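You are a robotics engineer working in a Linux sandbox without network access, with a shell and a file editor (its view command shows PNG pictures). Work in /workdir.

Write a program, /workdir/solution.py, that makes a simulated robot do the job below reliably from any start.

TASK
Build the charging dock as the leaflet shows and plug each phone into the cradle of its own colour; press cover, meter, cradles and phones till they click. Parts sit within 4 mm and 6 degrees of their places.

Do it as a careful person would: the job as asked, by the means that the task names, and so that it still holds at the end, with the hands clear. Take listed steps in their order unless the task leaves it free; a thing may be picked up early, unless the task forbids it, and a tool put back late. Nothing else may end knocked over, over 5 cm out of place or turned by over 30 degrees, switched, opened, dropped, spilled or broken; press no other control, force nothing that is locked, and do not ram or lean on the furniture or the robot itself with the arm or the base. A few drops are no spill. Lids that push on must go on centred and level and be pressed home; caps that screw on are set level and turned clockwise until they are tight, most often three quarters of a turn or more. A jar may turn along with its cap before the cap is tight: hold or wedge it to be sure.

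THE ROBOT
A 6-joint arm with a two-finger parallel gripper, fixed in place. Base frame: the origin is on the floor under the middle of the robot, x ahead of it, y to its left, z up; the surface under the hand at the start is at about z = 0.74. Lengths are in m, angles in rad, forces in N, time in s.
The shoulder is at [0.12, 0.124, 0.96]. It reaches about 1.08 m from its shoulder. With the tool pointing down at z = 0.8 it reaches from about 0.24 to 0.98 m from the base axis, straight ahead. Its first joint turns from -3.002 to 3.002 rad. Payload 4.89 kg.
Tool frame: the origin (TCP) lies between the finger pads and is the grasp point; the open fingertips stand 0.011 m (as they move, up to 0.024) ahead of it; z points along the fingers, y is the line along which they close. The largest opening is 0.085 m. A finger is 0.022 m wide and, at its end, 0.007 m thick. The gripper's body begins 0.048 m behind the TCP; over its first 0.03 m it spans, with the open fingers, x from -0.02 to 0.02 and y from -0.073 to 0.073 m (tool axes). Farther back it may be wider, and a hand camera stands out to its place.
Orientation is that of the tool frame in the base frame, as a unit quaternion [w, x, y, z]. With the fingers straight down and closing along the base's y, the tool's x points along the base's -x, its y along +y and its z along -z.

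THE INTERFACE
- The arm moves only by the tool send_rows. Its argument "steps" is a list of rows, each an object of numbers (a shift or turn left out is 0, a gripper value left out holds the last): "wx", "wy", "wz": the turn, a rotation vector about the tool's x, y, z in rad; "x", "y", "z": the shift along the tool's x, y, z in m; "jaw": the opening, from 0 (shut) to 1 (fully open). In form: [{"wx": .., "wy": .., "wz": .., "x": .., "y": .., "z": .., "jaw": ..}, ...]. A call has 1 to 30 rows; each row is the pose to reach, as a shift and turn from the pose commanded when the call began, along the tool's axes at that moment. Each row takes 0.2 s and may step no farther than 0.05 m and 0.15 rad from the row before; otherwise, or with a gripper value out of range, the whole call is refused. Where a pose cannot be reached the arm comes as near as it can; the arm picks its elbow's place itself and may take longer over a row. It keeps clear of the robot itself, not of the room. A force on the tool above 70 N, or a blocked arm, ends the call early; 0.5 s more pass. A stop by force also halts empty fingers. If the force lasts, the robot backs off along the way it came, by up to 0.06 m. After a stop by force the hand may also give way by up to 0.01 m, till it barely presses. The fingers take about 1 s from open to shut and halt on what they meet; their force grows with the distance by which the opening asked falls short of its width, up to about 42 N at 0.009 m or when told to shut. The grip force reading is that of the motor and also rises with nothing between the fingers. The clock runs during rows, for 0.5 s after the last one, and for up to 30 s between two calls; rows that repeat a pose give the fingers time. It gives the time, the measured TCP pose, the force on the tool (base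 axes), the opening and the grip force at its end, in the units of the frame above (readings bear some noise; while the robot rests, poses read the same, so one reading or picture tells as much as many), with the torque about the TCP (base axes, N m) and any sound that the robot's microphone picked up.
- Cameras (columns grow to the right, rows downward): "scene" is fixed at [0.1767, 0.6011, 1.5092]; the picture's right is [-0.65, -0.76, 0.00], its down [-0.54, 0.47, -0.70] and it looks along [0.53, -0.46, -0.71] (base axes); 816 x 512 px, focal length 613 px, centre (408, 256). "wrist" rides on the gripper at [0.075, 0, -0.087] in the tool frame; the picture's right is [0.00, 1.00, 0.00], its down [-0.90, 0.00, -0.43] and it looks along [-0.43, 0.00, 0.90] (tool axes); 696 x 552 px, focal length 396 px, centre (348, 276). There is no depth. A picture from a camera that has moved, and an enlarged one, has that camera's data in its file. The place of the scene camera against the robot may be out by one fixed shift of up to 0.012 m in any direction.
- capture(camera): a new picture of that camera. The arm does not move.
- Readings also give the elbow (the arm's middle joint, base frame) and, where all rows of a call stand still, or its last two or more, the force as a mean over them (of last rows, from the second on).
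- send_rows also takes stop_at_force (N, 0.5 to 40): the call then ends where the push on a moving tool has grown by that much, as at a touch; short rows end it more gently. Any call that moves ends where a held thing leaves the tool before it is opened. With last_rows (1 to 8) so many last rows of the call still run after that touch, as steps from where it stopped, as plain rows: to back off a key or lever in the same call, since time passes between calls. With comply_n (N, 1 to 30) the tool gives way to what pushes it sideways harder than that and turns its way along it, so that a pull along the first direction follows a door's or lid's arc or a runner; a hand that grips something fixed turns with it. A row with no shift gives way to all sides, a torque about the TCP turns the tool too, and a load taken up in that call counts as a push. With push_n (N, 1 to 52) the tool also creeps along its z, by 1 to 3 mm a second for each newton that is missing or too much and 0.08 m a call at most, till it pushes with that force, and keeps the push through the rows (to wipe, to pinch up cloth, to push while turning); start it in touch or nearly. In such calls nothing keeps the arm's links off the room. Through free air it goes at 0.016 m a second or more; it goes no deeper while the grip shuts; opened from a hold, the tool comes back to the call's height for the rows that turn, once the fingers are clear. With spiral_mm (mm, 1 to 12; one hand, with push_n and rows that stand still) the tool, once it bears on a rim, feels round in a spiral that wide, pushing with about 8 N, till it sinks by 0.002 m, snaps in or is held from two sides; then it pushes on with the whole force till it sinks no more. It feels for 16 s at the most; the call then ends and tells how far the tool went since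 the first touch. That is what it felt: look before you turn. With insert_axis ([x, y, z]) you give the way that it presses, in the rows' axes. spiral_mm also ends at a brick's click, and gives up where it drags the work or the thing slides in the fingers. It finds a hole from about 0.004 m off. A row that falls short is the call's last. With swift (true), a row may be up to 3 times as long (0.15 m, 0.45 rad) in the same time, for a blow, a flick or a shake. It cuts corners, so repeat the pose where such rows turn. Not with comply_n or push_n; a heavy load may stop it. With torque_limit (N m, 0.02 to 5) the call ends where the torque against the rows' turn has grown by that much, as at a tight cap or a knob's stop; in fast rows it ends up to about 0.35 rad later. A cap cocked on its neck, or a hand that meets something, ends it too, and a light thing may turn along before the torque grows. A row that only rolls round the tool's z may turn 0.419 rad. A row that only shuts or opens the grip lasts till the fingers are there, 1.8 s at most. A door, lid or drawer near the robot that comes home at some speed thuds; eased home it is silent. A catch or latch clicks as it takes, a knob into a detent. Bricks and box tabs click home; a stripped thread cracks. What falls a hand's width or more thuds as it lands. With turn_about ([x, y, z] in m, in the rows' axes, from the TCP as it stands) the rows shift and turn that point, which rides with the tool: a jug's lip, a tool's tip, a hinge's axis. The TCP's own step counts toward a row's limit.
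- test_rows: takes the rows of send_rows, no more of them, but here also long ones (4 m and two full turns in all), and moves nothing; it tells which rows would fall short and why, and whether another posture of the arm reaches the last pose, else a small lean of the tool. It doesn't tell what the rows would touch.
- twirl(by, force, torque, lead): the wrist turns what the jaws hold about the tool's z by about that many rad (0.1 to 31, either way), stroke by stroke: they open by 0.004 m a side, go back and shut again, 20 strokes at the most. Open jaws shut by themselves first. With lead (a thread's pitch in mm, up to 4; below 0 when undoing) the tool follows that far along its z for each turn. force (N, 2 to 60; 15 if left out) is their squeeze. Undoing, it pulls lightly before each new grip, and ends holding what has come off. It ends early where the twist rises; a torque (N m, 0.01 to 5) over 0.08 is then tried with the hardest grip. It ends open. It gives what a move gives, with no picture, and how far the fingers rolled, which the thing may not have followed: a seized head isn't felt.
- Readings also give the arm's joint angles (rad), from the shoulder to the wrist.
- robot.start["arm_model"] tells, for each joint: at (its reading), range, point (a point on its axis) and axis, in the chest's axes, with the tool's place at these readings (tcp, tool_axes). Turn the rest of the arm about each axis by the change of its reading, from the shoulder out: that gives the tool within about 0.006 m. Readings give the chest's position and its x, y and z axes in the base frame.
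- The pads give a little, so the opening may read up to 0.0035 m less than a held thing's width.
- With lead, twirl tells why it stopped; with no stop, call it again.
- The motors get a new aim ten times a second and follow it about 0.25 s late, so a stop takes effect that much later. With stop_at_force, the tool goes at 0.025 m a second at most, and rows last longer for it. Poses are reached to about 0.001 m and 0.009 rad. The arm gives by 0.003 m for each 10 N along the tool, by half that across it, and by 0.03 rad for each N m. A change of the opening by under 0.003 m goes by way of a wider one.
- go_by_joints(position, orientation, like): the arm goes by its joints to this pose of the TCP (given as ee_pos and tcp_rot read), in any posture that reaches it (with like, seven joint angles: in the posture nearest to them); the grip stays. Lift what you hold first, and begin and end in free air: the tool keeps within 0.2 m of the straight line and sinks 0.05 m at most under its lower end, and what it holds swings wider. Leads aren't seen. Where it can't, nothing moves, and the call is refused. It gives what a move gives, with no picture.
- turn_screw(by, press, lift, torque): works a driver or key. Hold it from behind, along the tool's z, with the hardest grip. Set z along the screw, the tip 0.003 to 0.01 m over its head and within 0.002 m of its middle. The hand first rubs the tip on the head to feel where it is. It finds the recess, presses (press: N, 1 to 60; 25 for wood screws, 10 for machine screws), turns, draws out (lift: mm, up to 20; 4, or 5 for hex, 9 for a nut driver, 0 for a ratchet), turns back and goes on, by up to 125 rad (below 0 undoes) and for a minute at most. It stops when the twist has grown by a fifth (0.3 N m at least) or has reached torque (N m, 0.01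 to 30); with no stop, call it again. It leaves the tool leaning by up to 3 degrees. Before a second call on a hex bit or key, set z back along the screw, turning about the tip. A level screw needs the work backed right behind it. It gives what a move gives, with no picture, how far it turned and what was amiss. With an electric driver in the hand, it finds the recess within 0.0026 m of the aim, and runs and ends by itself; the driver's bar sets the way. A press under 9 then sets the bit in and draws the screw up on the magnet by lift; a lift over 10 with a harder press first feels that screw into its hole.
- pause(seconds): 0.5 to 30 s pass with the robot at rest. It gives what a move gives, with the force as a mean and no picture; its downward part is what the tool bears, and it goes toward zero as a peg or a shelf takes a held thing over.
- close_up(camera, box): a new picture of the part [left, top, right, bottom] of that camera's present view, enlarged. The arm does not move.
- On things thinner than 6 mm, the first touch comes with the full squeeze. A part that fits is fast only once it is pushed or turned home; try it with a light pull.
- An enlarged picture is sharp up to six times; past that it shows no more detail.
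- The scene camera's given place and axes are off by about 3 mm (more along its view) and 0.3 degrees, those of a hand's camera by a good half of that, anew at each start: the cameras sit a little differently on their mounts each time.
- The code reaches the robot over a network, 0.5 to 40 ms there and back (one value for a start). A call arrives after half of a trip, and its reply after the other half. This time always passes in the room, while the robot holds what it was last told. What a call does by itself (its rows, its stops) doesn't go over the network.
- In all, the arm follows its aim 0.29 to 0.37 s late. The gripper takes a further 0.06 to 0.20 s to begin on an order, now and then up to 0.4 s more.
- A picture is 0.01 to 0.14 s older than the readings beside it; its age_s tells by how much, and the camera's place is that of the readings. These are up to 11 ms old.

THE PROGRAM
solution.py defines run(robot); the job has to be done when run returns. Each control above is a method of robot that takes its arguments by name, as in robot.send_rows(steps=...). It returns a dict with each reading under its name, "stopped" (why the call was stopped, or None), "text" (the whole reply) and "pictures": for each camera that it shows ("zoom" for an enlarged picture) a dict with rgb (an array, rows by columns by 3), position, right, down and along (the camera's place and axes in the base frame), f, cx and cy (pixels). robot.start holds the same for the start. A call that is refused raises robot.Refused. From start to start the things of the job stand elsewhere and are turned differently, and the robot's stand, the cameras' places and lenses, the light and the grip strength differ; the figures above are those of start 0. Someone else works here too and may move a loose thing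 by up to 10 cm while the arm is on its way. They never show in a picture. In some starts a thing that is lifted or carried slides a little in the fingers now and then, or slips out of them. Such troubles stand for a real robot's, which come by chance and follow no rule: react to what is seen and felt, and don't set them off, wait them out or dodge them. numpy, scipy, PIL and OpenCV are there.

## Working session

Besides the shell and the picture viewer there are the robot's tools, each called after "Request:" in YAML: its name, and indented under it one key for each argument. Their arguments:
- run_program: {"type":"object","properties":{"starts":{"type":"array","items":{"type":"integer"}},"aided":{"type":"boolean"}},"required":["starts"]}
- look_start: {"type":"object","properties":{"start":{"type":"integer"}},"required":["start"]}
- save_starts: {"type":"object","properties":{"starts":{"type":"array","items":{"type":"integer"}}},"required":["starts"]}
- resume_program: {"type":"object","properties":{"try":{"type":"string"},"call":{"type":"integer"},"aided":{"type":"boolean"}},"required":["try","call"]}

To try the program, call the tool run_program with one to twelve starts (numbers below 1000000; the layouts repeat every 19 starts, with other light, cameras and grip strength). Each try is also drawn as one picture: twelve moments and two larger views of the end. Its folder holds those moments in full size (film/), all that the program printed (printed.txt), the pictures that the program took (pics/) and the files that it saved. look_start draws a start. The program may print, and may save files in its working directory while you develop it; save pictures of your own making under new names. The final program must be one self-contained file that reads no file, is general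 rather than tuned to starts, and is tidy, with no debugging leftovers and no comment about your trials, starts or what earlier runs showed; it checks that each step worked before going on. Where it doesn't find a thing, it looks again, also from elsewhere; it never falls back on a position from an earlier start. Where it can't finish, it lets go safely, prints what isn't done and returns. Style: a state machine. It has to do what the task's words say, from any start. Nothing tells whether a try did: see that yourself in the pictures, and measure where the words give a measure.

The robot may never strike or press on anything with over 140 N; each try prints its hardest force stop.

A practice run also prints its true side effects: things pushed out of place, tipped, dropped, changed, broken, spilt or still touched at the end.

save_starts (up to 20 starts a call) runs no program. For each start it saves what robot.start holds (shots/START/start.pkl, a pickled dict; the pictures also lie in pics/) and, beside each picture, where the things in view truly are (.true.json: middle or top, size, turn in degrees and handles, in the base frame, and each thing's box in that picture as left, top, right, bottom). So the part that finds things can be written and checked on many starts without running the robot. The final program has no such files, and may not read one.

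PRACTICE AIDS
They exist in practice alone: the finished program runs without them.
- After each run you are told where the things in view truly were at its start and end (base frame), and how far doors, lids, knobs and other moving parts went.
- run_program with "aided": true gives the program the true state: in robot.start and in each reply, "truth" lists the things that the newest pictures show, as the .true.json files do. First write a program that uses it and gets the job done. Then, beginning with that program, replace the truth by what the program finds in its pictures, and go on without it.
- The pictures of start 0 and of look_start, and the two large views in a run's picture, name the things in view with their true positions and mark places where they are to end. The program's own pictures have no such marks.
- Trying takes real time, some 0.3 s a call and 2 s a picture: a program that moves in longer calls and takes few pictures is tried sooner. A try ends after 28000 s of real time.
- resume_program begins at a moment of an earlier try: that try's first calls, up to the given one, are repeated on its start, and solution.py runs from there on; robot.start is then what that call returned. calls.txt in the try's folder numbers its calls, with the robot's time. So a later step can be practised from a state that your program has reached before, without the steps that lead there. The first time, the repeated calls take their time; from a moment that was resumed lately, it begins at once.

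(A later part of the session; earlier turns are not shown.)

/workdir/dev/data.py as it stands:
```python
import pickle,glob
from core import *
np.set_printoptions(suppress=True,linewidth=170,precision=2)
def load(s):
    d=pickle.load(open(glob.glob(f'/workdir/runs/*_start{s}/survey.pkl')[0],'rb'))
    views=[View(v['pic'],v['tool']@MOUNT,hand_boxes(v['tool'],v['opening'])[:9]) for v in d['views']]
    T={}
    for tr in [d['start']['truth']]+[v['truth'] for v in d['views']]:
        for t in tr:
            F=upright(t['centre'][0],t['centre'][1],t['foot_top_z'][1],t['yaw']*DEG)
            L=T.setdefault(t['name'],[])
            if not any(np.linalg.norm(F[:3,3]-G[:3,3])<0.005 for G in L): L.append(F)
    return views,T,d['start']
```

```bash
cd /workdir/dev; cat src/60_job.py; cat dbg.py; cat mk.sh
```

```text
# ---------------------------------------------------------------- the job

class State(Enum):
    SURVEY = auto()
    CALIBRATE = auto()
    CHOOSE = auto()
    LOCATE = auto()
    SEARCH = auto()
    GRASP = auto()
    PARK = auto()
    CARRY = auto()
    ALIGN = auto()
    AIM = auto()
    INSERT = auto()
    PRESS = auto()
    RELEASE = auto()
    CHECK = auto()
    PUSH = auto()
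    FINISH = auto()
    DONE = auto()


# Where the camera looks (x, y) and from how far, with the hand's yaw and pitch; one list for each round.
SURVEY_ROUNDS = (
    [((x, y), 0.555, 0, 0.28) for x, y in ((0.5, -0.45), (0.58, -0.22), (0.58, 0.01), (0.58, 0.24), (0.51, 0.46))],
    [((0.85 * math.cos(b), 0.85 * math.sin(b)), 0.5, b, 0.1) for b in (1.0, 0.6, 0.2, -0.2, -0.6, -1.0)],
    [((0.7 * math.cos(b), 0.7 * math.sin(b)), 0.45, b + 1.4, 0.2) for b in (-0.8, -0.4, 0, 0.4, 0.8)])

# How often a state may be entered for one part.
PATIENCE = {State.SURVEY: 3, State.LOCATE: 15, State.SEARCH: 8, State.PARK: 4, State.CARRY: 10, State.ALIGN: 15}

# Where a part's foot is dipped toward its seat, in steps of its play; it is measured anew before each group.
DIPS = ([(0, 0), (0, 0), (1, 0), (-1, 0)],
        [(0, 0), (0, 1), (0, -1), (2, 0), (-2, 0)],
        [(1, 1), (-1, -1), (1, -1), (-1, 1), (0, 2), (0, -2)])
GAP = 3 * MM


class Job:
    """The state machine.  Each state is a method that returns the next state."""

    def __init__(self, robot):
        self.arm = Arm(robot)
        self.bench = Bench(self.arm.kinematics)
        self.doubts, self.views, self.dips = [], [], []
        self.visits = Counter()
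        self.part = self.grip = self.sought = self.last_seen = None
        self.flip = np.eye(4)
        self.trim = np.zeros(2)
        self.weight = 0
        self.holding = self.calibrated = False

    def run(self):
        state = State.SURVEY
        while state is not State.DONE:
            self.visits[state] += 1
            if self.visits[state] > PATIENCE.get(state, math.inf):
                state = State.FINISH
            state = getattr(self, state.name.lower())()

    @property
    def done(self):
        return self.bench.contents(self.bench.dock)

    # moving and looking

    def shape(self, opening):
        if self.holding:
            return self.bench.with_load(self.part, self.grip), self.bench.boxes(self.part)
        return hand_points(round(opening, 3)), self.bench.boxes()

    def go(self, goal, opening=None):
        """Moves to a pose around all that is known; True if the hand got there."""
        corners = self.bench.route(self.arm.aim, goal, *self.shape(max(opening or 0, self.arm.opening)))
        return corners is not None and self.arm.move(*corners, opening=opening)

    def rise(self, height, **options):
        return self.arm.move(shifted(self.arm.aim, UP * height), **options)

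    def picture(self, points=None):
        view = self.arm.look(None if points is None else self.arm.window(points))
        if self.holding:
            view.blinds.append(self.part.kind.box(self.held(), 3 * MM))
        return view

    def views_of(self, spot, distance, yaw, pitch, points=None):
        """A picture of a spot on the table, from as near to the wanted side as the arm gets (none or one)."""
        for flatter, farther in itertools.product((0, 0.15, 0.3, 0.45, 0.6), (1, 1.2, 1.4)):
            tool = hand_pose((0, 0, 0), yaw, pitch - flatter)
            gaze = apply(tool @ MOUNT, np.array([0, -0.12, 1]) * distance * farther)
            tool = shifted(tool, (*spot[:2], self.bench.table) - gaze)
            free = self.bench.clearance([tool], *self.shape(FULL_OPENING), 0.03) >= 0.03
            if free and self.arm.kinematics.reaches(tool) and self.go(tool, None if self.holding else FULL_OPENING):
                return [self.picture(points)]
        return []

    def confirm_dock(self, view):
        """Corrects the dock's place from a close picture; False if it isn't there."""
        dock = self.bench.dock
        fit, merit = self.bench.measure(dock, [view], dock.frame, DOCK_SLACK)
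        if merit > 0.45:
            dock.put(fit.frame)
        return merit > 0.45

    def look_for(self, thing, last_seen=None):
        self.sought, self.last_seen = thing, thing.frame if last_seen is None else last_seen
        return State.SEARCH

    # the part in the hand

    def held(self):
        return self.arm.tool @ self.grip.hold

    def tool_over(self, height):
        """The tool's pose that has the held part so high above its place."""
        return self.grip.tool_for(self.bench.place_of(self.part) @ pose((*self.trim, height)) @ self.flip)

    def foot(self):
        """Where the held part's foot is, counted from its seat."""
        foot = pose((0, 0, -self.part.kind.height))
        return (inverse(self.bench.place_of(self.part) @ foot) @ self.held() @ foot)[:3, 3]

    def still_holding(self):
        self.holding = abs(self.arm.opening - self.grip.width - MM) < 5 * MM
        return self.holding

    def lost(self):
        """The part has left the fingers.  If it had only been lifted, it is likely back where it stood."""
        if math.dist(self.held()[:2, 3], self.part.frame[:2, 3]) < 0.02:
            return State.LOCATE
        return self.look_for(self.part, self.held())

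    def lower(self, heights):
        """Steps the part down, yielding to the walls of its seat; gives the next state once it clicks or bears."""
        arm, kind = self.arm, self.part.kind
        lever = np.linalg.norm(apply(self.grip.hold, (0, 0, -kind.height)))
        give = 0.7 * (0.15 * MM + 0.03 * lever ** 2)
        for height in heights:
            arm.move(self.tool_over(height), rest=2)
            push, left = arm.force[2] - self.weight, self.foot()[2]
            if arm.sounds["snap"]:
                return State.RELEASE
            if not self.still_holding():
                return self.lost()
            if push > 5 and left > kind.sink / 2 + 1.5 * MM:
                return State.AIM
            if push > (18 if kind.clicks or left > 2 * MM else 5):
                return State.RELEASE if left < 2 * MM else State.ALIGN
            side = (arm.force @ self.bench.dock.frame[:3, :3])[:2]
            self.trim = self.trim + give * (side - np.clip(side, -0.5, 0.5))
        return None

    def let_go(self, margin):
        self.arm.set_opening(min(FULL_OPENING, self.grip.width + margin))
        self.holding = False
        self.rise(HOVER, stride=0.02)

    def set_down(self):
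        """Stands the held part on a free spot, feeling for it; True if it is out of the hand."""
        for spot in self.bench.free_spots(self.part):
            tool = self.grip.tool_for(spot)
            above = shifted(tool, UP * HOVER)
            if self.arm.kinematics.reaches(above) and self.go(above):
                self.arm.move(shifted(tool, -UP * 3 * MM), stop_at_force=4)
                if self.arm.tool[2, 3] - tool[2, 3] < 7 * MM:
                    self.let_go(0.013)
                    self.part.put(spot, self.part.holder if self.part.holder is not self.bench.dock else None)
                    return True
                self.arm.move(above)
            if not self.still_holding():
                return True
        return False

    def clicks_missing(self):
        """How many latches are still open, going by the sounds since the last part was done."""
        return self.part.kind.clicks + self.arm.sounds["pop"] - self.arm.sounds["snap"]

    def poke(self, part, force):
        """Presses on a part with the shut fingertips, till it clicks or bears that force."""
        arm = self.arm
        for tool in self.bench.pokes(part):
            ready, near = (tool @ pose((0, 0, -back)) for back in (0.06, 0.005))
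            if self.go(ready, 0):
                snaps = arm.sounds["snap"]
                if arm.move(near, stop_at_force=5):
                    for depth in np.arange(-2, 14) * MM:
                        arm.move(tool @ pose((0, 0, depth)))
                        push = np.linalg.norm(arm.force)
                        if arm.sounds["snap"] > snaps or push > force or depth > 5 * MM and push < 2:
                            break
                arm.move(ready, stride=0.02)
                return

    # the states

    def survey(self):
        """Looks over the whole table, and from other sides while something is missing."""
        self.views = []
        for stations in SURVEY_ROUNDS:
            self.views += [view for station in stations for view in self.views_of(*station)]
            if self.arm.white is None:
                self.arm.white = white_of(self.views)
            for view in self.views:
                view.white = self.arm.white
            self.bench.take_stock(self.views)
            if all(thing.known for thing in self.bench.things):
                break
        if not self.bench.dock.known:
            return State.SURVEY
        return State.CHOOSE if self.calibrated else State.CALIBRATE

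    def calibrate(self):
        """Finds how the camera sits on the hand, from views of the dock from all sides."""
        dock = self.bench.dock
        corners = DOCK.box(dock.frame, 0.01).surface(1)
        views = [view for yaw, pitch in ((2.3, 0), (1.4, 0.1), (0.5, 0.35), (-0.4, -0.1), (-1.6, 0.2))
                 for view in self.views_of(dock.frame[:3, 3], 0.31, yaw, pitch, corners)]
        slack = (0.003,) * 3 + (0.02,) * 3
        fit = fit_edges(views, DOCK.edges, dock.frame, slack, self.bench.boxes(dock), mount_slack=0.003)
        if len(views) < 3 or fit.support < 0.6:
            return State.SURVEY
        self.arm.mount = self.arm.mount @ fit.mount
        for view in self.views:
            view.camera = view.camera @ fit.mount
        self.bench.table = fit.frame[2, 3] - DOCK.height
        self.bench.take_stock(self.views)
        dock.put(fit.frame)
        self.calibrated = True
        return State.CHOOSE

    def choose(self):
        """Takes the leaflet's next part."""
        if self.holding:
            return State.CARRY
        part = next((part for part in self.bench.parts if part not in self.done), None)
        if part is not self.part:
            if self.part and self.clicks_missing() > 0:
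                self.doubts.append(f"a click was missing when the {self.part.name} went in")
            self.part, self.visits, self.arm.sounds = part, Counter(), Counter()
        if part is None:
            return State.FINISH
        return State.LOCATE if part.known else State.SURVEY

    def locate(self):
        """Goes over the part and measures it from close by."""
        part, bench = self.part, self.bench
        choice = bench.choose_grip(part)
        if choice is None:
            return self.look_for(part)
        self.grip, self.flip = choice
        if not self.go(shifted(self.grip.tool_for(part.frame), UP * HOVER), self.grip.opening):
            return self.look_for(part)
        views, expected = [self.picture()], part.frame
        guesses = [expected, expected @ HALF_TURN] if part.kind is PHONE else [expected]
        fit, merit = max((bench.measure(part, views, guess, SLOT_SLACK if part.holder else TABLE_SLACK)
                          for guess in guesses), key=lambda outcome: outcome[1])
        if merit < part.kind.least_merit and not (self.sought is part and fit.support > 0.45):
            return self.look_for(part)
        part.put(fit.frame, part.holder)
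        change = twist(inverse(expected) @ fit.frame)
        return State.GRASP if np.linalg.norm(change * (1, 1, 1, 0.05, 0.05, 0.05)) < 8 * MM else State.LOCATE

    def search(self):
        """Looks from several sides around the place where a thing was last seen, and then everywhere."""
        thing, bench, spot = self.sought, self.bench, self.last_seen[:3, 3]
        seek, views = bench.update if thing is bench.dock else bench.recover, []
        for side in (0, 1.0, -1.0):
            views += self.views_of(spot, 0.42, math.atan2(spot[1], spot[0]) + side, 0.2)
            if len(views) > bool(thing.holder) and seek(thing, views):
                return State.CHECK if thing.holder is bench.dock else State.CHOOSE
        if not thing.holder:
            thing.put(None)
        return State.SURVEY

    def grasp(self):
        """Lowers the fingers around the part, shuts them and lifts it."""
        arm, part = self.arm, self.part
        tool = self.grip.tool_for(part.frame)
        arm.move(shifted(tool, UP * (part.kind.grip_depth + 6 * MM)))
        if arm.move(tool, stop_at_force=7):
            arm.set_opening(0)
            if self.still_holding():
                self.grip.hold = inverse(arm.tool) @ part.frame
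                self.trim, self.sought = np.zeros(2), None
                self.visits[State.AIM] = self.visits[State.PUSH] = 0
                self.rise(HOVER, stride=0.015)
                if not self.still_holding():
                    return self.lost()
                return State.PARK if self.grip.askew else State.CARRY
            arm.set_opening(self.grip.opening)
        arm.move(shifted(tool, UP * HOVER))
        return State.LOCATE if self.visits[State.GRASP] % 3 else State.SURVEY

    def park(self):
        """Sets the part down to grip it afresh."""
        return State.LOCATE if self.set_down() else State.CARRY

    def carry(self):
        """Brings the part over its place."""
        arrived = self.go(self.tool_over(self.part.kind.sink + self.part.kind.hover))
        if not self.still_holding():
            return self.lost()
        return State.ALIGN if arrived else State.PARK

    def align(self):
        """Measures where the dock stands now and how the part sits in the fingers."""
        arm, part = self.arm, self.part
        arm.move(self.tool_over(part.kind.sink + part.kind.hover), stride=0.015)
        if not self.confirm_dock(self.picture()) and self.sought is not self.bench.dock:
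            return self.look_for(self.bench.dock)
        window = arm.window(part.kind.box(self.held(), 0.012).surface(1))
        upper = arm.look(window)
        arm.move(self.tool_over(part.kind.sink + part.kind.hover - 20 * MM))
        if not self.still_holding():
            return self.lost()
        view = arm.look(window)
        view.layers.append(upper.rgb)
        closing = np.abs(self.grip.hold[1, :3])
        slack = np.concatenate([0.003 - 0.002 * closing, 0.015 + 0.045 * closing])
        fit, _ = max((self.bench.measure(part, [view], self.held(), slack * wider) for wider in (1, 3)),
                     key=lambda outcome: outcome[1])
        if fit.support > 0.4:
            self.grip.hold = inverse(arm.tool) @ fit.frame
        group = self.visits[State.AIM] // 4
        if group >= len(DIPS):
            return State.PARK
        self.dips = list(DIPS[group])
        return State.AIM

    def aim(self):
        """Lines the part's foot up just above its seat."""
        arm, kind = self.arm, self.part.kind
        if not self.dips:
            return State.ALIGN
        wanted = self.trim = kind.play * np.array(self.dips.pop(0))
        for _ in range(3):
            arm.move(self.tool_over(kind.sink + GAP), stride=0.02, rest=2)
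            miss = self.foot()[:2] - wanted
            self.trim = self.trim - 0.7 * miss
            if np.linalg.norm(miss) < MM:
                break
        self.weight = arm.force[2]
        return State.INSERT if self.still_holding() else self.lost()

    def insert(self):
        """Feels the part into its seat, till just short of the floor.

        A latch jerks its part straight; against the grip that can unlatch the part underneath, so there it is let go.
        """
        then = State.RELEASE if self.part.base.kind.clicks else State.PRESS
        return self.lower(np.arange(self.part.kind.sink - 3.5 * MM, 2 * MM, -4 * MM)) or then

    def press(self):
        """Presses the part home in the grip."""
        return self.lower(np.arange(1, -20, -1.5) * MM) or State.ALIGN

    def release(self):
        self.let_go(0.007 if self.part.kind is CRADLE else 0.013)
        return State.CHECK

    def check(self):
        """Looks whether the part sits in its place, and goes on once every latch has clicked."""
        part, bench = self.part, self.bench
        part.put(bench.place_of(part) @ self.flip)
        if not np.allclose(self.arm.aim, self.tool_over(HOVER), atol=0.015):
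            self.go(self.tool_over(HOVER), self.grip.opening)
        view = self.picture()
        self.confirm_dock(view)
        place = bench.place_of(part) @ self.flip
        fit, merit = max((bench.measure(part, [view], guess @ self.flip, SLOT_SLACK) for guess in bench.stances(part)),
                         key=lambda outcome: outcome[1])
        if fit.support < 0.4 and self.sought is not part:
            return self.look_for(part)
        loose, miss = part.kind.clicks and not self.arm.sounds["snap"], math.dist(fit.frame[:3, 3], place[:3, 3])
        exact = merit > 0.8 and part.kind.height < 0.05 and miss < 1.5 * MM
        part.put(fit.frame if exact or loose else place, bench.dock)
        if self.clicks_missing() > 0 and self.visits[State.PUSH] < 2:
            return State.PUSH
        if loose and miss > 4 * MM:
            part.put(fit.frame, None if part.base is bench.dock else part.base)
            return State.LOCATE
        return State.CHOOSE

    def push(self):
        """Presses home with the fingertips the part, if it has not clicked, and whatever has come loose."""
        part, sounds = self.part, self.arm.sounds
        if part.kind.clicks and not sounds["snap"]:
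            self.poke(part, 22)
        for suspect in dict.fromkeys([part.base, *self.done[::-1]]):
            if suspect.kind.clicks and sounds["pop"] and self.clicks_missing() > 0:
                self.poke(suspect, 10)
        return State.CHECK

    def finish(self):
        """Empties the hand, takes it clear and tells what is left."""
        if self.holding:
            self.set_down()
        self.rise(0.08)
        left = [part.name for part in self.bench.parts if part not in self.done]
        print("Not done: " + ", ".join(left) if left else "The dock is built and the phones are plugged in.")
        for doubt in self.doubts:
            print("Unsure: " + doubt)
        return State.DONE


def run(robot):
    Job(robot).run()

import pickle,time as _time,os,builtins,copy
def dprint(*a):
    with open('log.txt','a') as f: builtins.print(*[' '.join(str(x).split()) if not isinstance(x,str) else x for x in a],file=f)
np.set_printoptions(suppress=True,linewidth=170,precision=1)
STD={'stopped','time','ee_pos','tcp_rot','wrist_force','torque','grip_width','gripper_force','joint angles','elbow',"joints allow a turn about the tool's z of",'chest position','chest axes','text','pictures','truth','mean force'}
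_read=Arm.read
G={'t':0,'n':0,'pic':0,'job':None,'state':'','nums':{}}
def _rd(s,o):
    _read(s,o); s.reply=o; G['t']=o['time']; G['n']+=1
    ex=[l[:150] for l in o['text'].split('\n') if l.split(':')[0] not in STD]
    if o['stopped']: ex.append('STOPPED '+str(o['stopped'])[:150])
    if ex: dprint('  >>',G['n']-1,ex)
Arm.read=_rd
def tw(T): return twist(T)*1000
def draw(view,edges,frame,bl,name):
    im=np.clip(view.rgb,0,255).astype(np.uint8).copy()
    for u in view.outline(edges,frame,bl)[1]: cv2.circle(im,(int(u[0]*16),int(u[1]*16)),14,(255,0,255),-1,cv2.LINE_AA,4)
    cv2.imwrite(name,im[...,::-1],[cv2.IMWRITE_JPEG_QUALITY,85])
_look=Arm.look
def _lk(s,window=None):
    G['n']+=1; v=_look(s,window); G['nums'][id(v.rgb)]=G['n']-1; return v
Arm.look=_lk
_fit=fit_edges
def fit_edges(views,edges,guess,slack,blinds,*a,mount_slack=0.0):
    f=_fit(views,edges,guess,slack,blinds,*a,mount_slack=mount_slack); G['last']=(edges,blinds)
    if mount_slack: dprint('  calib',len(views),tw(f.mount),'%.2f'%f.support,tw(f.frame))
    return f
def plain(b): return {t.name:(t.holder.name if t.holder else None,t.local) for t in b.things}
def boxp(b): return (b.frame,b.half)
def viewp(v): return dict(nums=[G['nums'].get(id(l)) for l in v.layers],focal=v.focal,centre=v.centre,camera=v.camera,white=v.white,blinds=[boxp(b) for b in v.blinds])
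_measure=Bench.measure
def _ms(s,thing,views,guess,slack,blinds=()):
    f,m=_measure(s,thing,views,guess,slack,blinds)
    if G['state'] not in('SURVEY','CALIBRATE','SEARCH'):
        G['pic']+=1; name='m%03d_%s_%s'%(G['pic'],G['state'],thing.name.replace(' ',''))
        dprint('  fit %s d='%name[:4],thing.name,tw(inverse(guess)@f.frame),'merit %.2f sup %.2f seen %.2f'%(m,f.support,f.seen))
        draw(views[0],G['last'][0],f.frame,G['last'][1],name+'.jpg')
        with open('measures.pkl','ab') as o: pickle.dump(dict(name=name,thing=thing.name,things=plain(s),table=s.table,views=[viewp(v) for v in views],guess=guess,slack=np.array(slack),fit=f.frame,tool=G['job'].arm.tool),o)
    return f,m
Bench.measure=_ms
_search=Bench.search
def _se(s,thing,views,level):
    r=_search(s,thing,views,level)
    if not r or G['state']=='SEARCH':
        dprint('  search',thing.name,r,thing.frame[:3,3]*1000 if r else '')
        with open('searches.pkl','ab') as o: pickle.dump(dict(n=G['n'],thing=thing.name,things=plain(s),table=s.table,views=[viewp(v) for v in views]),o)
    return r
Bench.search=_se
_send=Arm.send
def _sd(s,poses,opening=None,**k):
    r=_send(s,poses,opening,**k); j=G['job']
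    if G['state'] in('AIM','INSERT','PRESS') and j.holding and opening is None:
        foot=pose((0,0,-j.part.kind.height)); P=j.bench.place_of(j.part)
        e=tw(inverse(P@foot)@s.tool@j.grip.hold@foot@inverse(j.flip)); c=tw(inverse(P@foot)@s.aim@j.grip.hold@foot)
        dprint('  cmd',c[:3],'is',e[:3],e[3:].round().astype(int),'F',s.force@P[:3,:3])
    if G['state'] in('PUSH','PARK'): dprint('  at',s.tool[:3,3]*1000,s.force)
    if G['state'] in('GRASP','PRESS') and opening is not None: dprint('  asked %.1f'%(opening*1000)) if opening else 0
    if G['state'] in('GRASP','PRESS') and opening is not None: dprint('  grip %.1f F %.1f'%(s.opening*1000,s.reply['gripper_force']),s.force)
    return r
Arm.send=_sd
def _wrap(st):
    name=st.name.lower(); f=getattr(Job,name)
    def g(s):
        G['state']=st.name; G['job']=s
        if st.name not in('CHOOSE','RELEASE'): dprint('[%d t=%.0f] %s %s'%(G['n']-1,G['t'],st.name,s.part.name if s.part and st.name=='LOCATE' else ''))
        if st.name in('LOCATE','SEARCH','CARRY'):
            g_=s.grip
            pickle.dump(dict(state=st.name,things=plain(s.bench),table=s.bench.table,mount=s.arm.mount,white=s.arm.white,off=s.arm.camera_offsets,sounds=dict(s.arm.sounds),aim=s.arm.aim,done=[p.name for p in s.done],part=s.part.name,sought=s.sought and s.sought.name,holding=s.holding,flip=s.flip,grip=g_ and dict(vars(g_)),start={k:s.arm.robot.start[k] for k in('arm_model','chest position')}),open('state%d.pkl'%(G['n']-1),'wb'))
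        t0=_time.process_time(); r=f(s); t0=_time.process_time()-t0
        if t0>8: dprint('  cpu %.0f'%t0)
        if st.name=='LOCATE' and s.grip and s.part.known: y,l=split_turn(s.grip.tool_for(s.part.frame)); dprint('  grip w %.0f yaw %.0f roll %.2f pitch %.2f at'%(s.grip.width*1000,y/DEG,l[0],l[1]),s.part.frame[:3,3]*1000)
        return r
    setattr(Job,name,g)
for _s in State:
    if _s.name!='DONE': _wrap(_s)
class _Spy:
    def __init__(s,r): s._r=r; s.start=r.start; s.Refused=r.Refused; s.seen={}
    def __getattr__(s,k):
        f=getattr(s._r,k)
        def g(**a):
            try: o=f(**a)
            except s.Refused as e: dprint('  REFUSED',str(e)[:200]); raise
            if o.get('truth'):
                with open('truth.pkl','ab') as h: pickle.dump((G['n']-(k!='send_rows'),o['truth']),h)
            return o
        return g
_recover=Bench.recover
def _rc(s,part,views):
    with open('recover.pkl','ab') as o: pickle.dump(dict(n=G['n'],thing=part.name,things=plain(s),table=s.table,views=[viewp(v) for v in views]),o)
    r=_recover(s,part,views); dprint('  recover',part.name,r,part.holder and part.holder.name,part.frame[:3,3]*1000 if r else ''); return r
Bench.recover=_rc
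_listen=Arm.listen
def _li(s,o):
    _listen(s,o)
    if 'pictures' in o and o.get('heard') and ('zoom' in o['pictures'] or 'ee_pos' not in o): dprint('  HEARD in picture',o['heard'])
    if G['state']=='CHECK' and not G.get('keys') and o.get('pictures'): G['keys']=1; dprint('  keys',list(o))
Arm.listen=_li
def run(robot): Job(_Spy(robot)).run()
cd /workdir/dev; cat src/*.py > core.py; cat core.py dbg.py "$@" > ../solution.py; python -m py_compile ../solution.py
```

```bash
cd /workdir/dev; python -c "
import pickle,glob
s=pickle.load(open(sorted(glob.glob('../shots/*/start.pkl'))[0],'rb'))
print(s['arm_model'])
print(s.keys())
"; ls ../runs | tail -30; cat rep.py t_look.py t_plan.py ed.py e2.py
```

```text
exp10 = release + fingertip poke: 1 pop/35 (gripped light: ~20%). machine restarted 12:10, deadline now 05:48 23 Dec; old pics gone
Latch pulls part to NOMINAL pose at snap (released phone leans 4deg, top 10mm off, jumps upright). New flow: release -> CHECK -> PUSH(poke) -> CHECK
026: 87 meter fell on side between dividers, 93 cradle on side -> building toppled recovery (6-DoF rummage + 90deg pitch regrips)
{'at': [-0.44785, -0.00925, 0.0, 1.7394, 1.73014, 1.57097, -0.44838], 'range': [[-2.96706, 2.96706], [-1.65806, 1.95477], [0.0, 0.0], [0.03491, 2.86234], [-1.15192, 4.76475], [-2.96706, 2.96706], [-3.05433, 3.05433]], 'point': [[0.06, 0.0, 0.0], [0.1198, 0.1244, 0.0], [0.1198, 0.1244, 0.0], [0.0595, 0.008, 0.425], [0.4084, -0.1596, 0.3628], [0.4634, -0.0451, 0.3628], [0.5535, -0.0885, 0.2628]], 'axis': [[0.0, 0.0, 1.0], [0.4331, 0.9014, 0.0], [0.0, 0.0, 0.0], [0.4331, 0.9014, 0.0], [-0.4331, -0.9014, 0.0], [-0.9014, 0.4331, -0.0001], [0.0, -0.0001, -1.0]], 'slides': [False, False, False, False, False, False, False], 'tcp': [0.5535, -0.0885, 0.1207], 'tool_axes':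 [[-1.0, -0.0004, 0.0], [-0.0004, 1.0, -0.0001], [0.0, -0.0001, -1.0]]}
dict_keys(['stopped', 'text', 'time', 'ee_pos', 'tcp_rot', 'wrist_force', 'torque', 'grip_width', 'gripper_force', 'joint angles', 'elbow', 'chest position', 'chest axes', 'pictures', 'arm_model'])
023_start69
023_start70
023_start71
023_start72
023_start73
023_start74
024_start71
024_start75
024_start76
024_start77
024_start78
024_start79
024_start80
024_start81
024_start82
024_start83
025_start76
025_start77
025_start80
025_start84
025_start85
025_start86
026_start87
026_start88
026_start89
026_start90
026_start91
026_start92
026_start93
026_start94
import pickle,glob,os
from core import *
np.set_printoptions(suppress=True,linewidth=170,precision=1)
def stream(f):
    if not os.path.exists(f): return
    with open(f,'rb') as h:
        while 1:
            try: yield pickle.load(h)
            except EOFError: return
def mkbox(p): return Box(p[0],-p[1],p[1])
@lru_cache
def picmap(run):
    calls=[int(l.split()[0]) for l in open(run+'/calls.txt') if 'capture' in l or 'close_up' in l]
    pics=sorted(glob.glob(run+'/pics/*.png'),key=lambda p:int(os.path.basename(p).split('_')[0]))[2:]
    return dict(zip(calls[::-1],pics[::-1]))
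def img(run,n): return cv2.imread(picmap(run)[n])[...,::-1]
def mkview(run,d):
    v=View(dict(rgb=img(run,d['nums'][0]),f=d['focal'],cx=d['centre'][0]+.5,cy=d['centre'][1]+.5),d['camera'],[mkbox(b) for b in d['blinds']],d['white'])
    v.layers+=[img(run,n).astype(np.float32) for n in d['nums'][1:]]
    return v
def mkbench(m,K=None):
    b=Bench(K); N={t.name:t for t in b.things}; b.table=m['table']
    for n,(h,l) in m['things'].items(): N[n].holder,N[n].local=N.get(h),l
    return b,N
def measures(pat,sel):
    for run in sorted(glob.glob(f'/workdir/runs/{pat}')):
        for m in stream(run+'/measures.pkl'):
            if sel(m): m['run']=run; yield m
def truth(run): return dict(stream(run+'/truth.pkl'))
def draw(view,edges,frame,bl=()):
    im=np.clip(view.rgb,0,255).astype(np.uint8).copy()
    for u in view.outline(edges,frame,bl)[1]: cv2.circle(im,(int(u[0]*16),int(u[1]*16)),14,(255,0,255),-1,cv2.LINE_AA,4)
    return im
from rep import *
import sys
rows=[]
for run,c in (('026_start87',(0.556,-0.128,0.77)),('026_start93',(0.735,0.286,0.753))):
    run='/workdir/runs/'+run
    m=[m for m in stream(run+'/recover.pkl') if len(m['views'])==3][-1]; ims=[]
    for d in m['views']:
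        v=mkview(run,d); u=v.project(np.array(c)).astype(int)
        im=np.pad(v.rgb.astype(np.uint8),((150,150),(150,150),(0,0)))[u[1]+60:u[1]+240,u[0]+50:u[0]+250]
        ims.append(cv2.resize(im,None,fx=2.2,fy=2.2,interpolation=cv2.INTER_CUBIC))
    rows.append(np.hstack(ims))
cv2.imwrite('/tmp/s.png',np.vstack(rows)[...,::-1])
from data import *
from mont import mont
import sys,time
for s in map(int,sys.argv[1:]):
    views,T,st=load(s); w=white_of(views)
    for v in views: v.white=w
    K=Kinematics(st); b=Bench(K); t0=time.time()
    b.take_stock(views)
    line=f'{s} ({time.time()-t0:.0f}s) missing {[t.name for t in b.things if not t.known]} board {b.board.frame[:2,3]} {yaw_of(b.board.frame)/DEG:.1f}' if b.board.known else f'{s} no board'
    for t in b.things:
        n={'dock':'dock base','cover':'module cover','meter':'current meter'}.get(t.name,t.name.replace('phone','mended phone'))
        if n in T and t.known:
            e=np.linalg.norm((t.frame-T[n][0])[:3,3])*1000; a=wrap(yaw_of(t.frame)-yaw_of(T[n][0])); a=math.asin(math.sin(a)) if t.kind.symmetric else a
            if e>6 or abs(a)>.05: line+=f' BAD {t.name} {e:.0f} {a/DEG:.0f}'
    pickle.dump(b,open(f'/tmp/bench{s}.pkl','wb'))
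    t0=time.time()
    for p in b.parts:
        if not p.known: continue
        r=b.choose_grip(p)
        if r is None: line+=f'\n    {p.name}: NO GRIP at {p.frame[:2,3]} yaw {yaw_of(p.frame)/DEG:.0f}'; p.put(b.place_of(p),b.dock); continue
        g,flip=r; place=b.place_of(p)@flip; tool=g.tool_for(p.frame); yaw,lean=split_turn(tool)
        c=apply(inverse(g.hold),(0,0,fingertip(g.width)-p.kind.grip_depth/2))
        if abs(lean).max()>.01 or np.hypot(*c[:2])>.001 or g.width<.01: line+=f'\n    {p.name}: w {g.width*1000:.0f} yaw {yaw/DEG:.0f} lean {lean[:2]} shift {c[:2]*1000}'
        p.put(place,b.dock)
    print(line,f'\n    plan {time.time()-t0:.0f}s',flush=True)
    line=''
    for stage in range(5):
        for p in b.phones[stage+1:]: p.put(np.eye(4)@pose((0,0,-1)),b.phone_rack)
        for p in b.phones[:stage+1]: p.put(b.place_of(p),b.dock)
        line+=f' {len(b.pokes(b.phones[stage].base))}/{len(b.pokes(b.phones[stage]))}'
    print('    pokes',line,'cover',len(b.pokes(b.parts[1])),'meter',len(b.pokes(b.parts[2])),flush=True)
def sub(path,a,b):
    path='/workdir/dev/src/'+{1:'10_geometry',2:'20_shapes',3:'30_vision',4:'40_arm',5:'50_bench',6:'60_job'}[path]+'.py'
    s=open(path).read(); assert s.count(a)==1,(path,a,s.count(a)); open(path,'w').write(s.replace(a,b))
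from ed import sub
import re
def between(n,a,b,new):
    path='/workdir/dev/src/'+{1:'10_geometry',2:'20_shapes',3:'30_vision',4:'40_arm',5:'50_bench',6:'60_job'}[n]+'.py'
    s=open(path).read(); i=s.index(a); j=s.index(b,i); open(path,'w').write(s[:i]+new+s[j:])
if __name__=='__main__':
  sub(4,'''        self.opening = reply["grip_width"]
''','''        self.opening, self.squeeze = reply["grip_width"], reply["gripper_force"]
''')
  sub(4,'''    def window(self, points):''','''    def ease_grip(self, width, squeeze):
        """Lessens the full squeeze on a thing of that width; it grows in step with the opening that is missing."""
        self.set_opening(width - 9 * MM * squeeze / max(self.squeeze, squeeze))

    def window(self, points):''')
  between(5,'    def search(self, thing, views):','    def sort_phones','''    def find(self, thing, views, guesses, holder=None):
        """Takes the best of the guesses for a thing's pose; True if the pictures bear it out."""
        tries = [self.measure(thing, views, guess, SLOT_SLACK if holder else TABLE_SLACK) for guess in guesses]
        fit, merit = max(tries, key=lambda outcome: outcome[1], default=(None, 0))
        if merit > thing.kind.least_merit:
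            flipped = thing.kind.symmetric and thing.known and fit.frame[:3, 0] @ thing.frame[:3, 0] < 0
            thing.put(fit.frame @ HALF_TURN if flipped else fit.frame, holder)
        return merit > thing.kind.least_merit

    def search(self, thing, views, level):
        """Looks all over the pictures for a thing that stands at that level; True if they show it."""
        kind, others = thing.kind, self.boxes(thing, *self.contents(thing))
        rest = pose((0, 0, level + kind.height))
        guesses = [guess for view in views for guess in sightings(view, kind, thing.colour, rest, others)
                   if all(box.distance(guess[:3, 3] - UP * kind.height / 2) > 0 for box in others)]
        guesses = np.reshape(guesses, (-1, 4, 4))
        order = np.argsort(-likeness(views, kind, thing.colour, guesses, others)) if len(guesses) else []
        return self.find(thing, views, guesses[order[:6]])

''')
  between(5,'    def update(self, thing, views):','    def take_stock','''    def update(self, thing, views):
        """Finds a thing where it was, or else on the table; True if the pictures show it."""
        if thing.holder is self.phone_rack:
            self.sort_phones(views)
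        found = (thing.known and self.find(thing, views, [thing.frame], thing.holder)
                 or self.search(thing, views, self.table))
        if found and thing is self.phone_rack and self.contents(thing):
            self.sort_phones(views)
        return found

    def recover(self, part, views):
        """Finds a part that may have fallen: also in its seat, or on top of the dock."""
        return (self.find(part, views, [self.place_of(part)], self.dock) or self.update(part, views)
                or self.search(part, views, self.dock.frame[2, 3]))

''')
```

```bash
cd /workdir/dev; cp -r src src_v5; for r in 026_start93 026_start87; do grep -n -m1 -B8 -A14 "left the\|leaves\|slipp" ../runs/$r/log.txt | cut -c1-200; echo; done; grep -l "STOPPED" ../runs/02[0-6]*/log.txt | head -0; for f in ../runs/0{19,20,21,22,23,24,25,26}_*/log.txt; do grep -H -B1 "STOPPED.*\(left\|slip\|fell\|leav\)" $f | grep -A1 CARRY | tail -2 | cut -c1-220; done; python t_look.py
```

```text
148-  fit m040 d= dock [ 0.2 -0.2 -0.1 -0.2 -0.1 0.9] merit 0.90 sup 0.93 seen 0.52
149-  fit m041 d= green cradle [ 0.1 -0.2 -0.2 1.7 0.3 -0.2] merit 0.99 sup 1.00 seen 0.66
150-[150 t=239] LOCATE yellow cradle
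151-  fit m042 d= yellow cradle [-0.1 0.2 -1.4 -0.5 0. 0.3] merit 0.99 sup 1.00 seen 0.69
152-  grip w 22 yaw 116 roll -0.00 pitch 0.00 at [745.6 367.1 770.2]
153-[152 t=246] GRASP 
154-  grip 21.7 F 22.9 [0.1 0. 0.4]
155-[156 t=252] CARRY 
156:  >> 157 ['stopped in row 13: the held thing left the tool; the commanded pose is now the measured one', 'STOPPED stopped in row 13: the held thing left the tool; the commanded pose is now the mea
157-[157 t=255] SEARCH 
158-  search yellow cradle False 
159-  search yellow cradle False 
160-  recover yellow cradle False None 
161-  search yellow cradle False 
162-  search yellow cradle False 
163-  recover yellow cradle False None 
164-  search yellow cradle False 
165-  search yellow cradle False 
166-  recover yellow cradle False None 
167-[163 t=267] SURVEY 
168-  search yellow cradle False 
169-  search yellow cradle False 
170-  search yellow cradle False 

52-  fit m011 d= dock [ 0. 0.1 0.2 -0.1 -0. 1.9] merit 0.77 sup 0.93 seen 0.40
53-  fit m012 d= cover [-0.1 0.2 0.3 1.9 -7.1 -1.8] merit 0.91 sup 0.92 seen 0.75
54-[64 t=118] LOCATE meter
55-  fit m013 d= meter [-1.7 -0.1 1.7 0.2 0.1 10.7] merit 0.89 sup 0.91 seen 0.70
56-  grip w 30 yaw -82 roll 0.00 pitch -0.00 at [ 561.3 -280.3 755.7]
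57-[66 t=123] GRASP 
58-  grip 30.1 F 31.9 [-0.1 0.1 0.1]
59-[70 t=128] CARRY 
60:  >> 71 ['stopped in row 10: the held thing left the tool; the commanded pose is now the measured one', 'STOPPED stopped in row 10: the held thing left the tool; the commanded pose is now the measu
61-[71 t=130] SEARCH 
62-  search meter False 
63-  search meter False 
64-  recover meter False None 
65-  search meter False 
66-  search meter False 
67-  recover meter False None 
68-  search meter False 
69-  search meter False 
70-  recover meter False None 
71-[77 t=141] SURVEY 
72-  search meter False 
73-  search meter False 
74-  search meter False 

../runs/020_start42/log.txt-[132 t=192] CARRY 
../runs/020_start42/log.txt:  >> 133 ['stopped in row 13: the held thing left the tool; the commanded pose is now the measured one', 'STOPPED stopped in row 13: the held thing left the tool; the commanded pose is now the
../runs/020_start44/log.txt-[182 t=248] CARRY 
../runs/020_start44/log.txt:  >> 183 ['stopped in row 10: the held thing left the tool; the commanded pose is now the measured one', 'STOPPED stopped in row 10: the held thing left the tool; the commanded pose is now the
../runs/023_start70/log.txt-[136 t=213] CARRY 
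../runs/023_start70/log.txt:  >> 137 ['stopped in row 7: the held thing left the tool; the commanded pose is now the measured one', 'STOPPED stopped in row 7: the held thing left the tool; the commanded pose is now the m
../runs/024_start75/log.txt-[132 t=208] CARRY 
../runs/024_start75/log.txt:  >> 133 ['stopped in row 7: the held thing left the tool; the commanded pose is now the measured one', 'STOPPED stopped in row 7: the held thing left the tool; the commanded pose is now the m
../runs/026_start87/log.txt-[70 t=128] CARRY 
../runs/026_start87/log.txt:  >> 71 ['stopped in row 10: the held thing left the tool; the commanded pose is now the measured one', 'STOPPED stopped in row 10: the held thing left the tool; the commanded pose is now the 
../runs/026_start89/log.txt-[133 t=211] CARRY 
../runs/026_start89/log.txt:  >> 134 ['stopped in row 10: the held thing left the tool; the commanded pose is now the measured one', 'STOPPED stopped in row 10: the held thing left the tool; the commanded pose is now the
../runs/026_start93/log.txt-[156 t=252] CARRY 
../runs/026_start93/log.txt:  >> 157 ['stopped in row 13: the held thing left the tool; the commanded pose is now the measured one', 'STOPPED stopped in row 13: the held thing left the tool; the commanded pose is now thegrep: ../runs/019_*/log.txt: No such file or directory
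```

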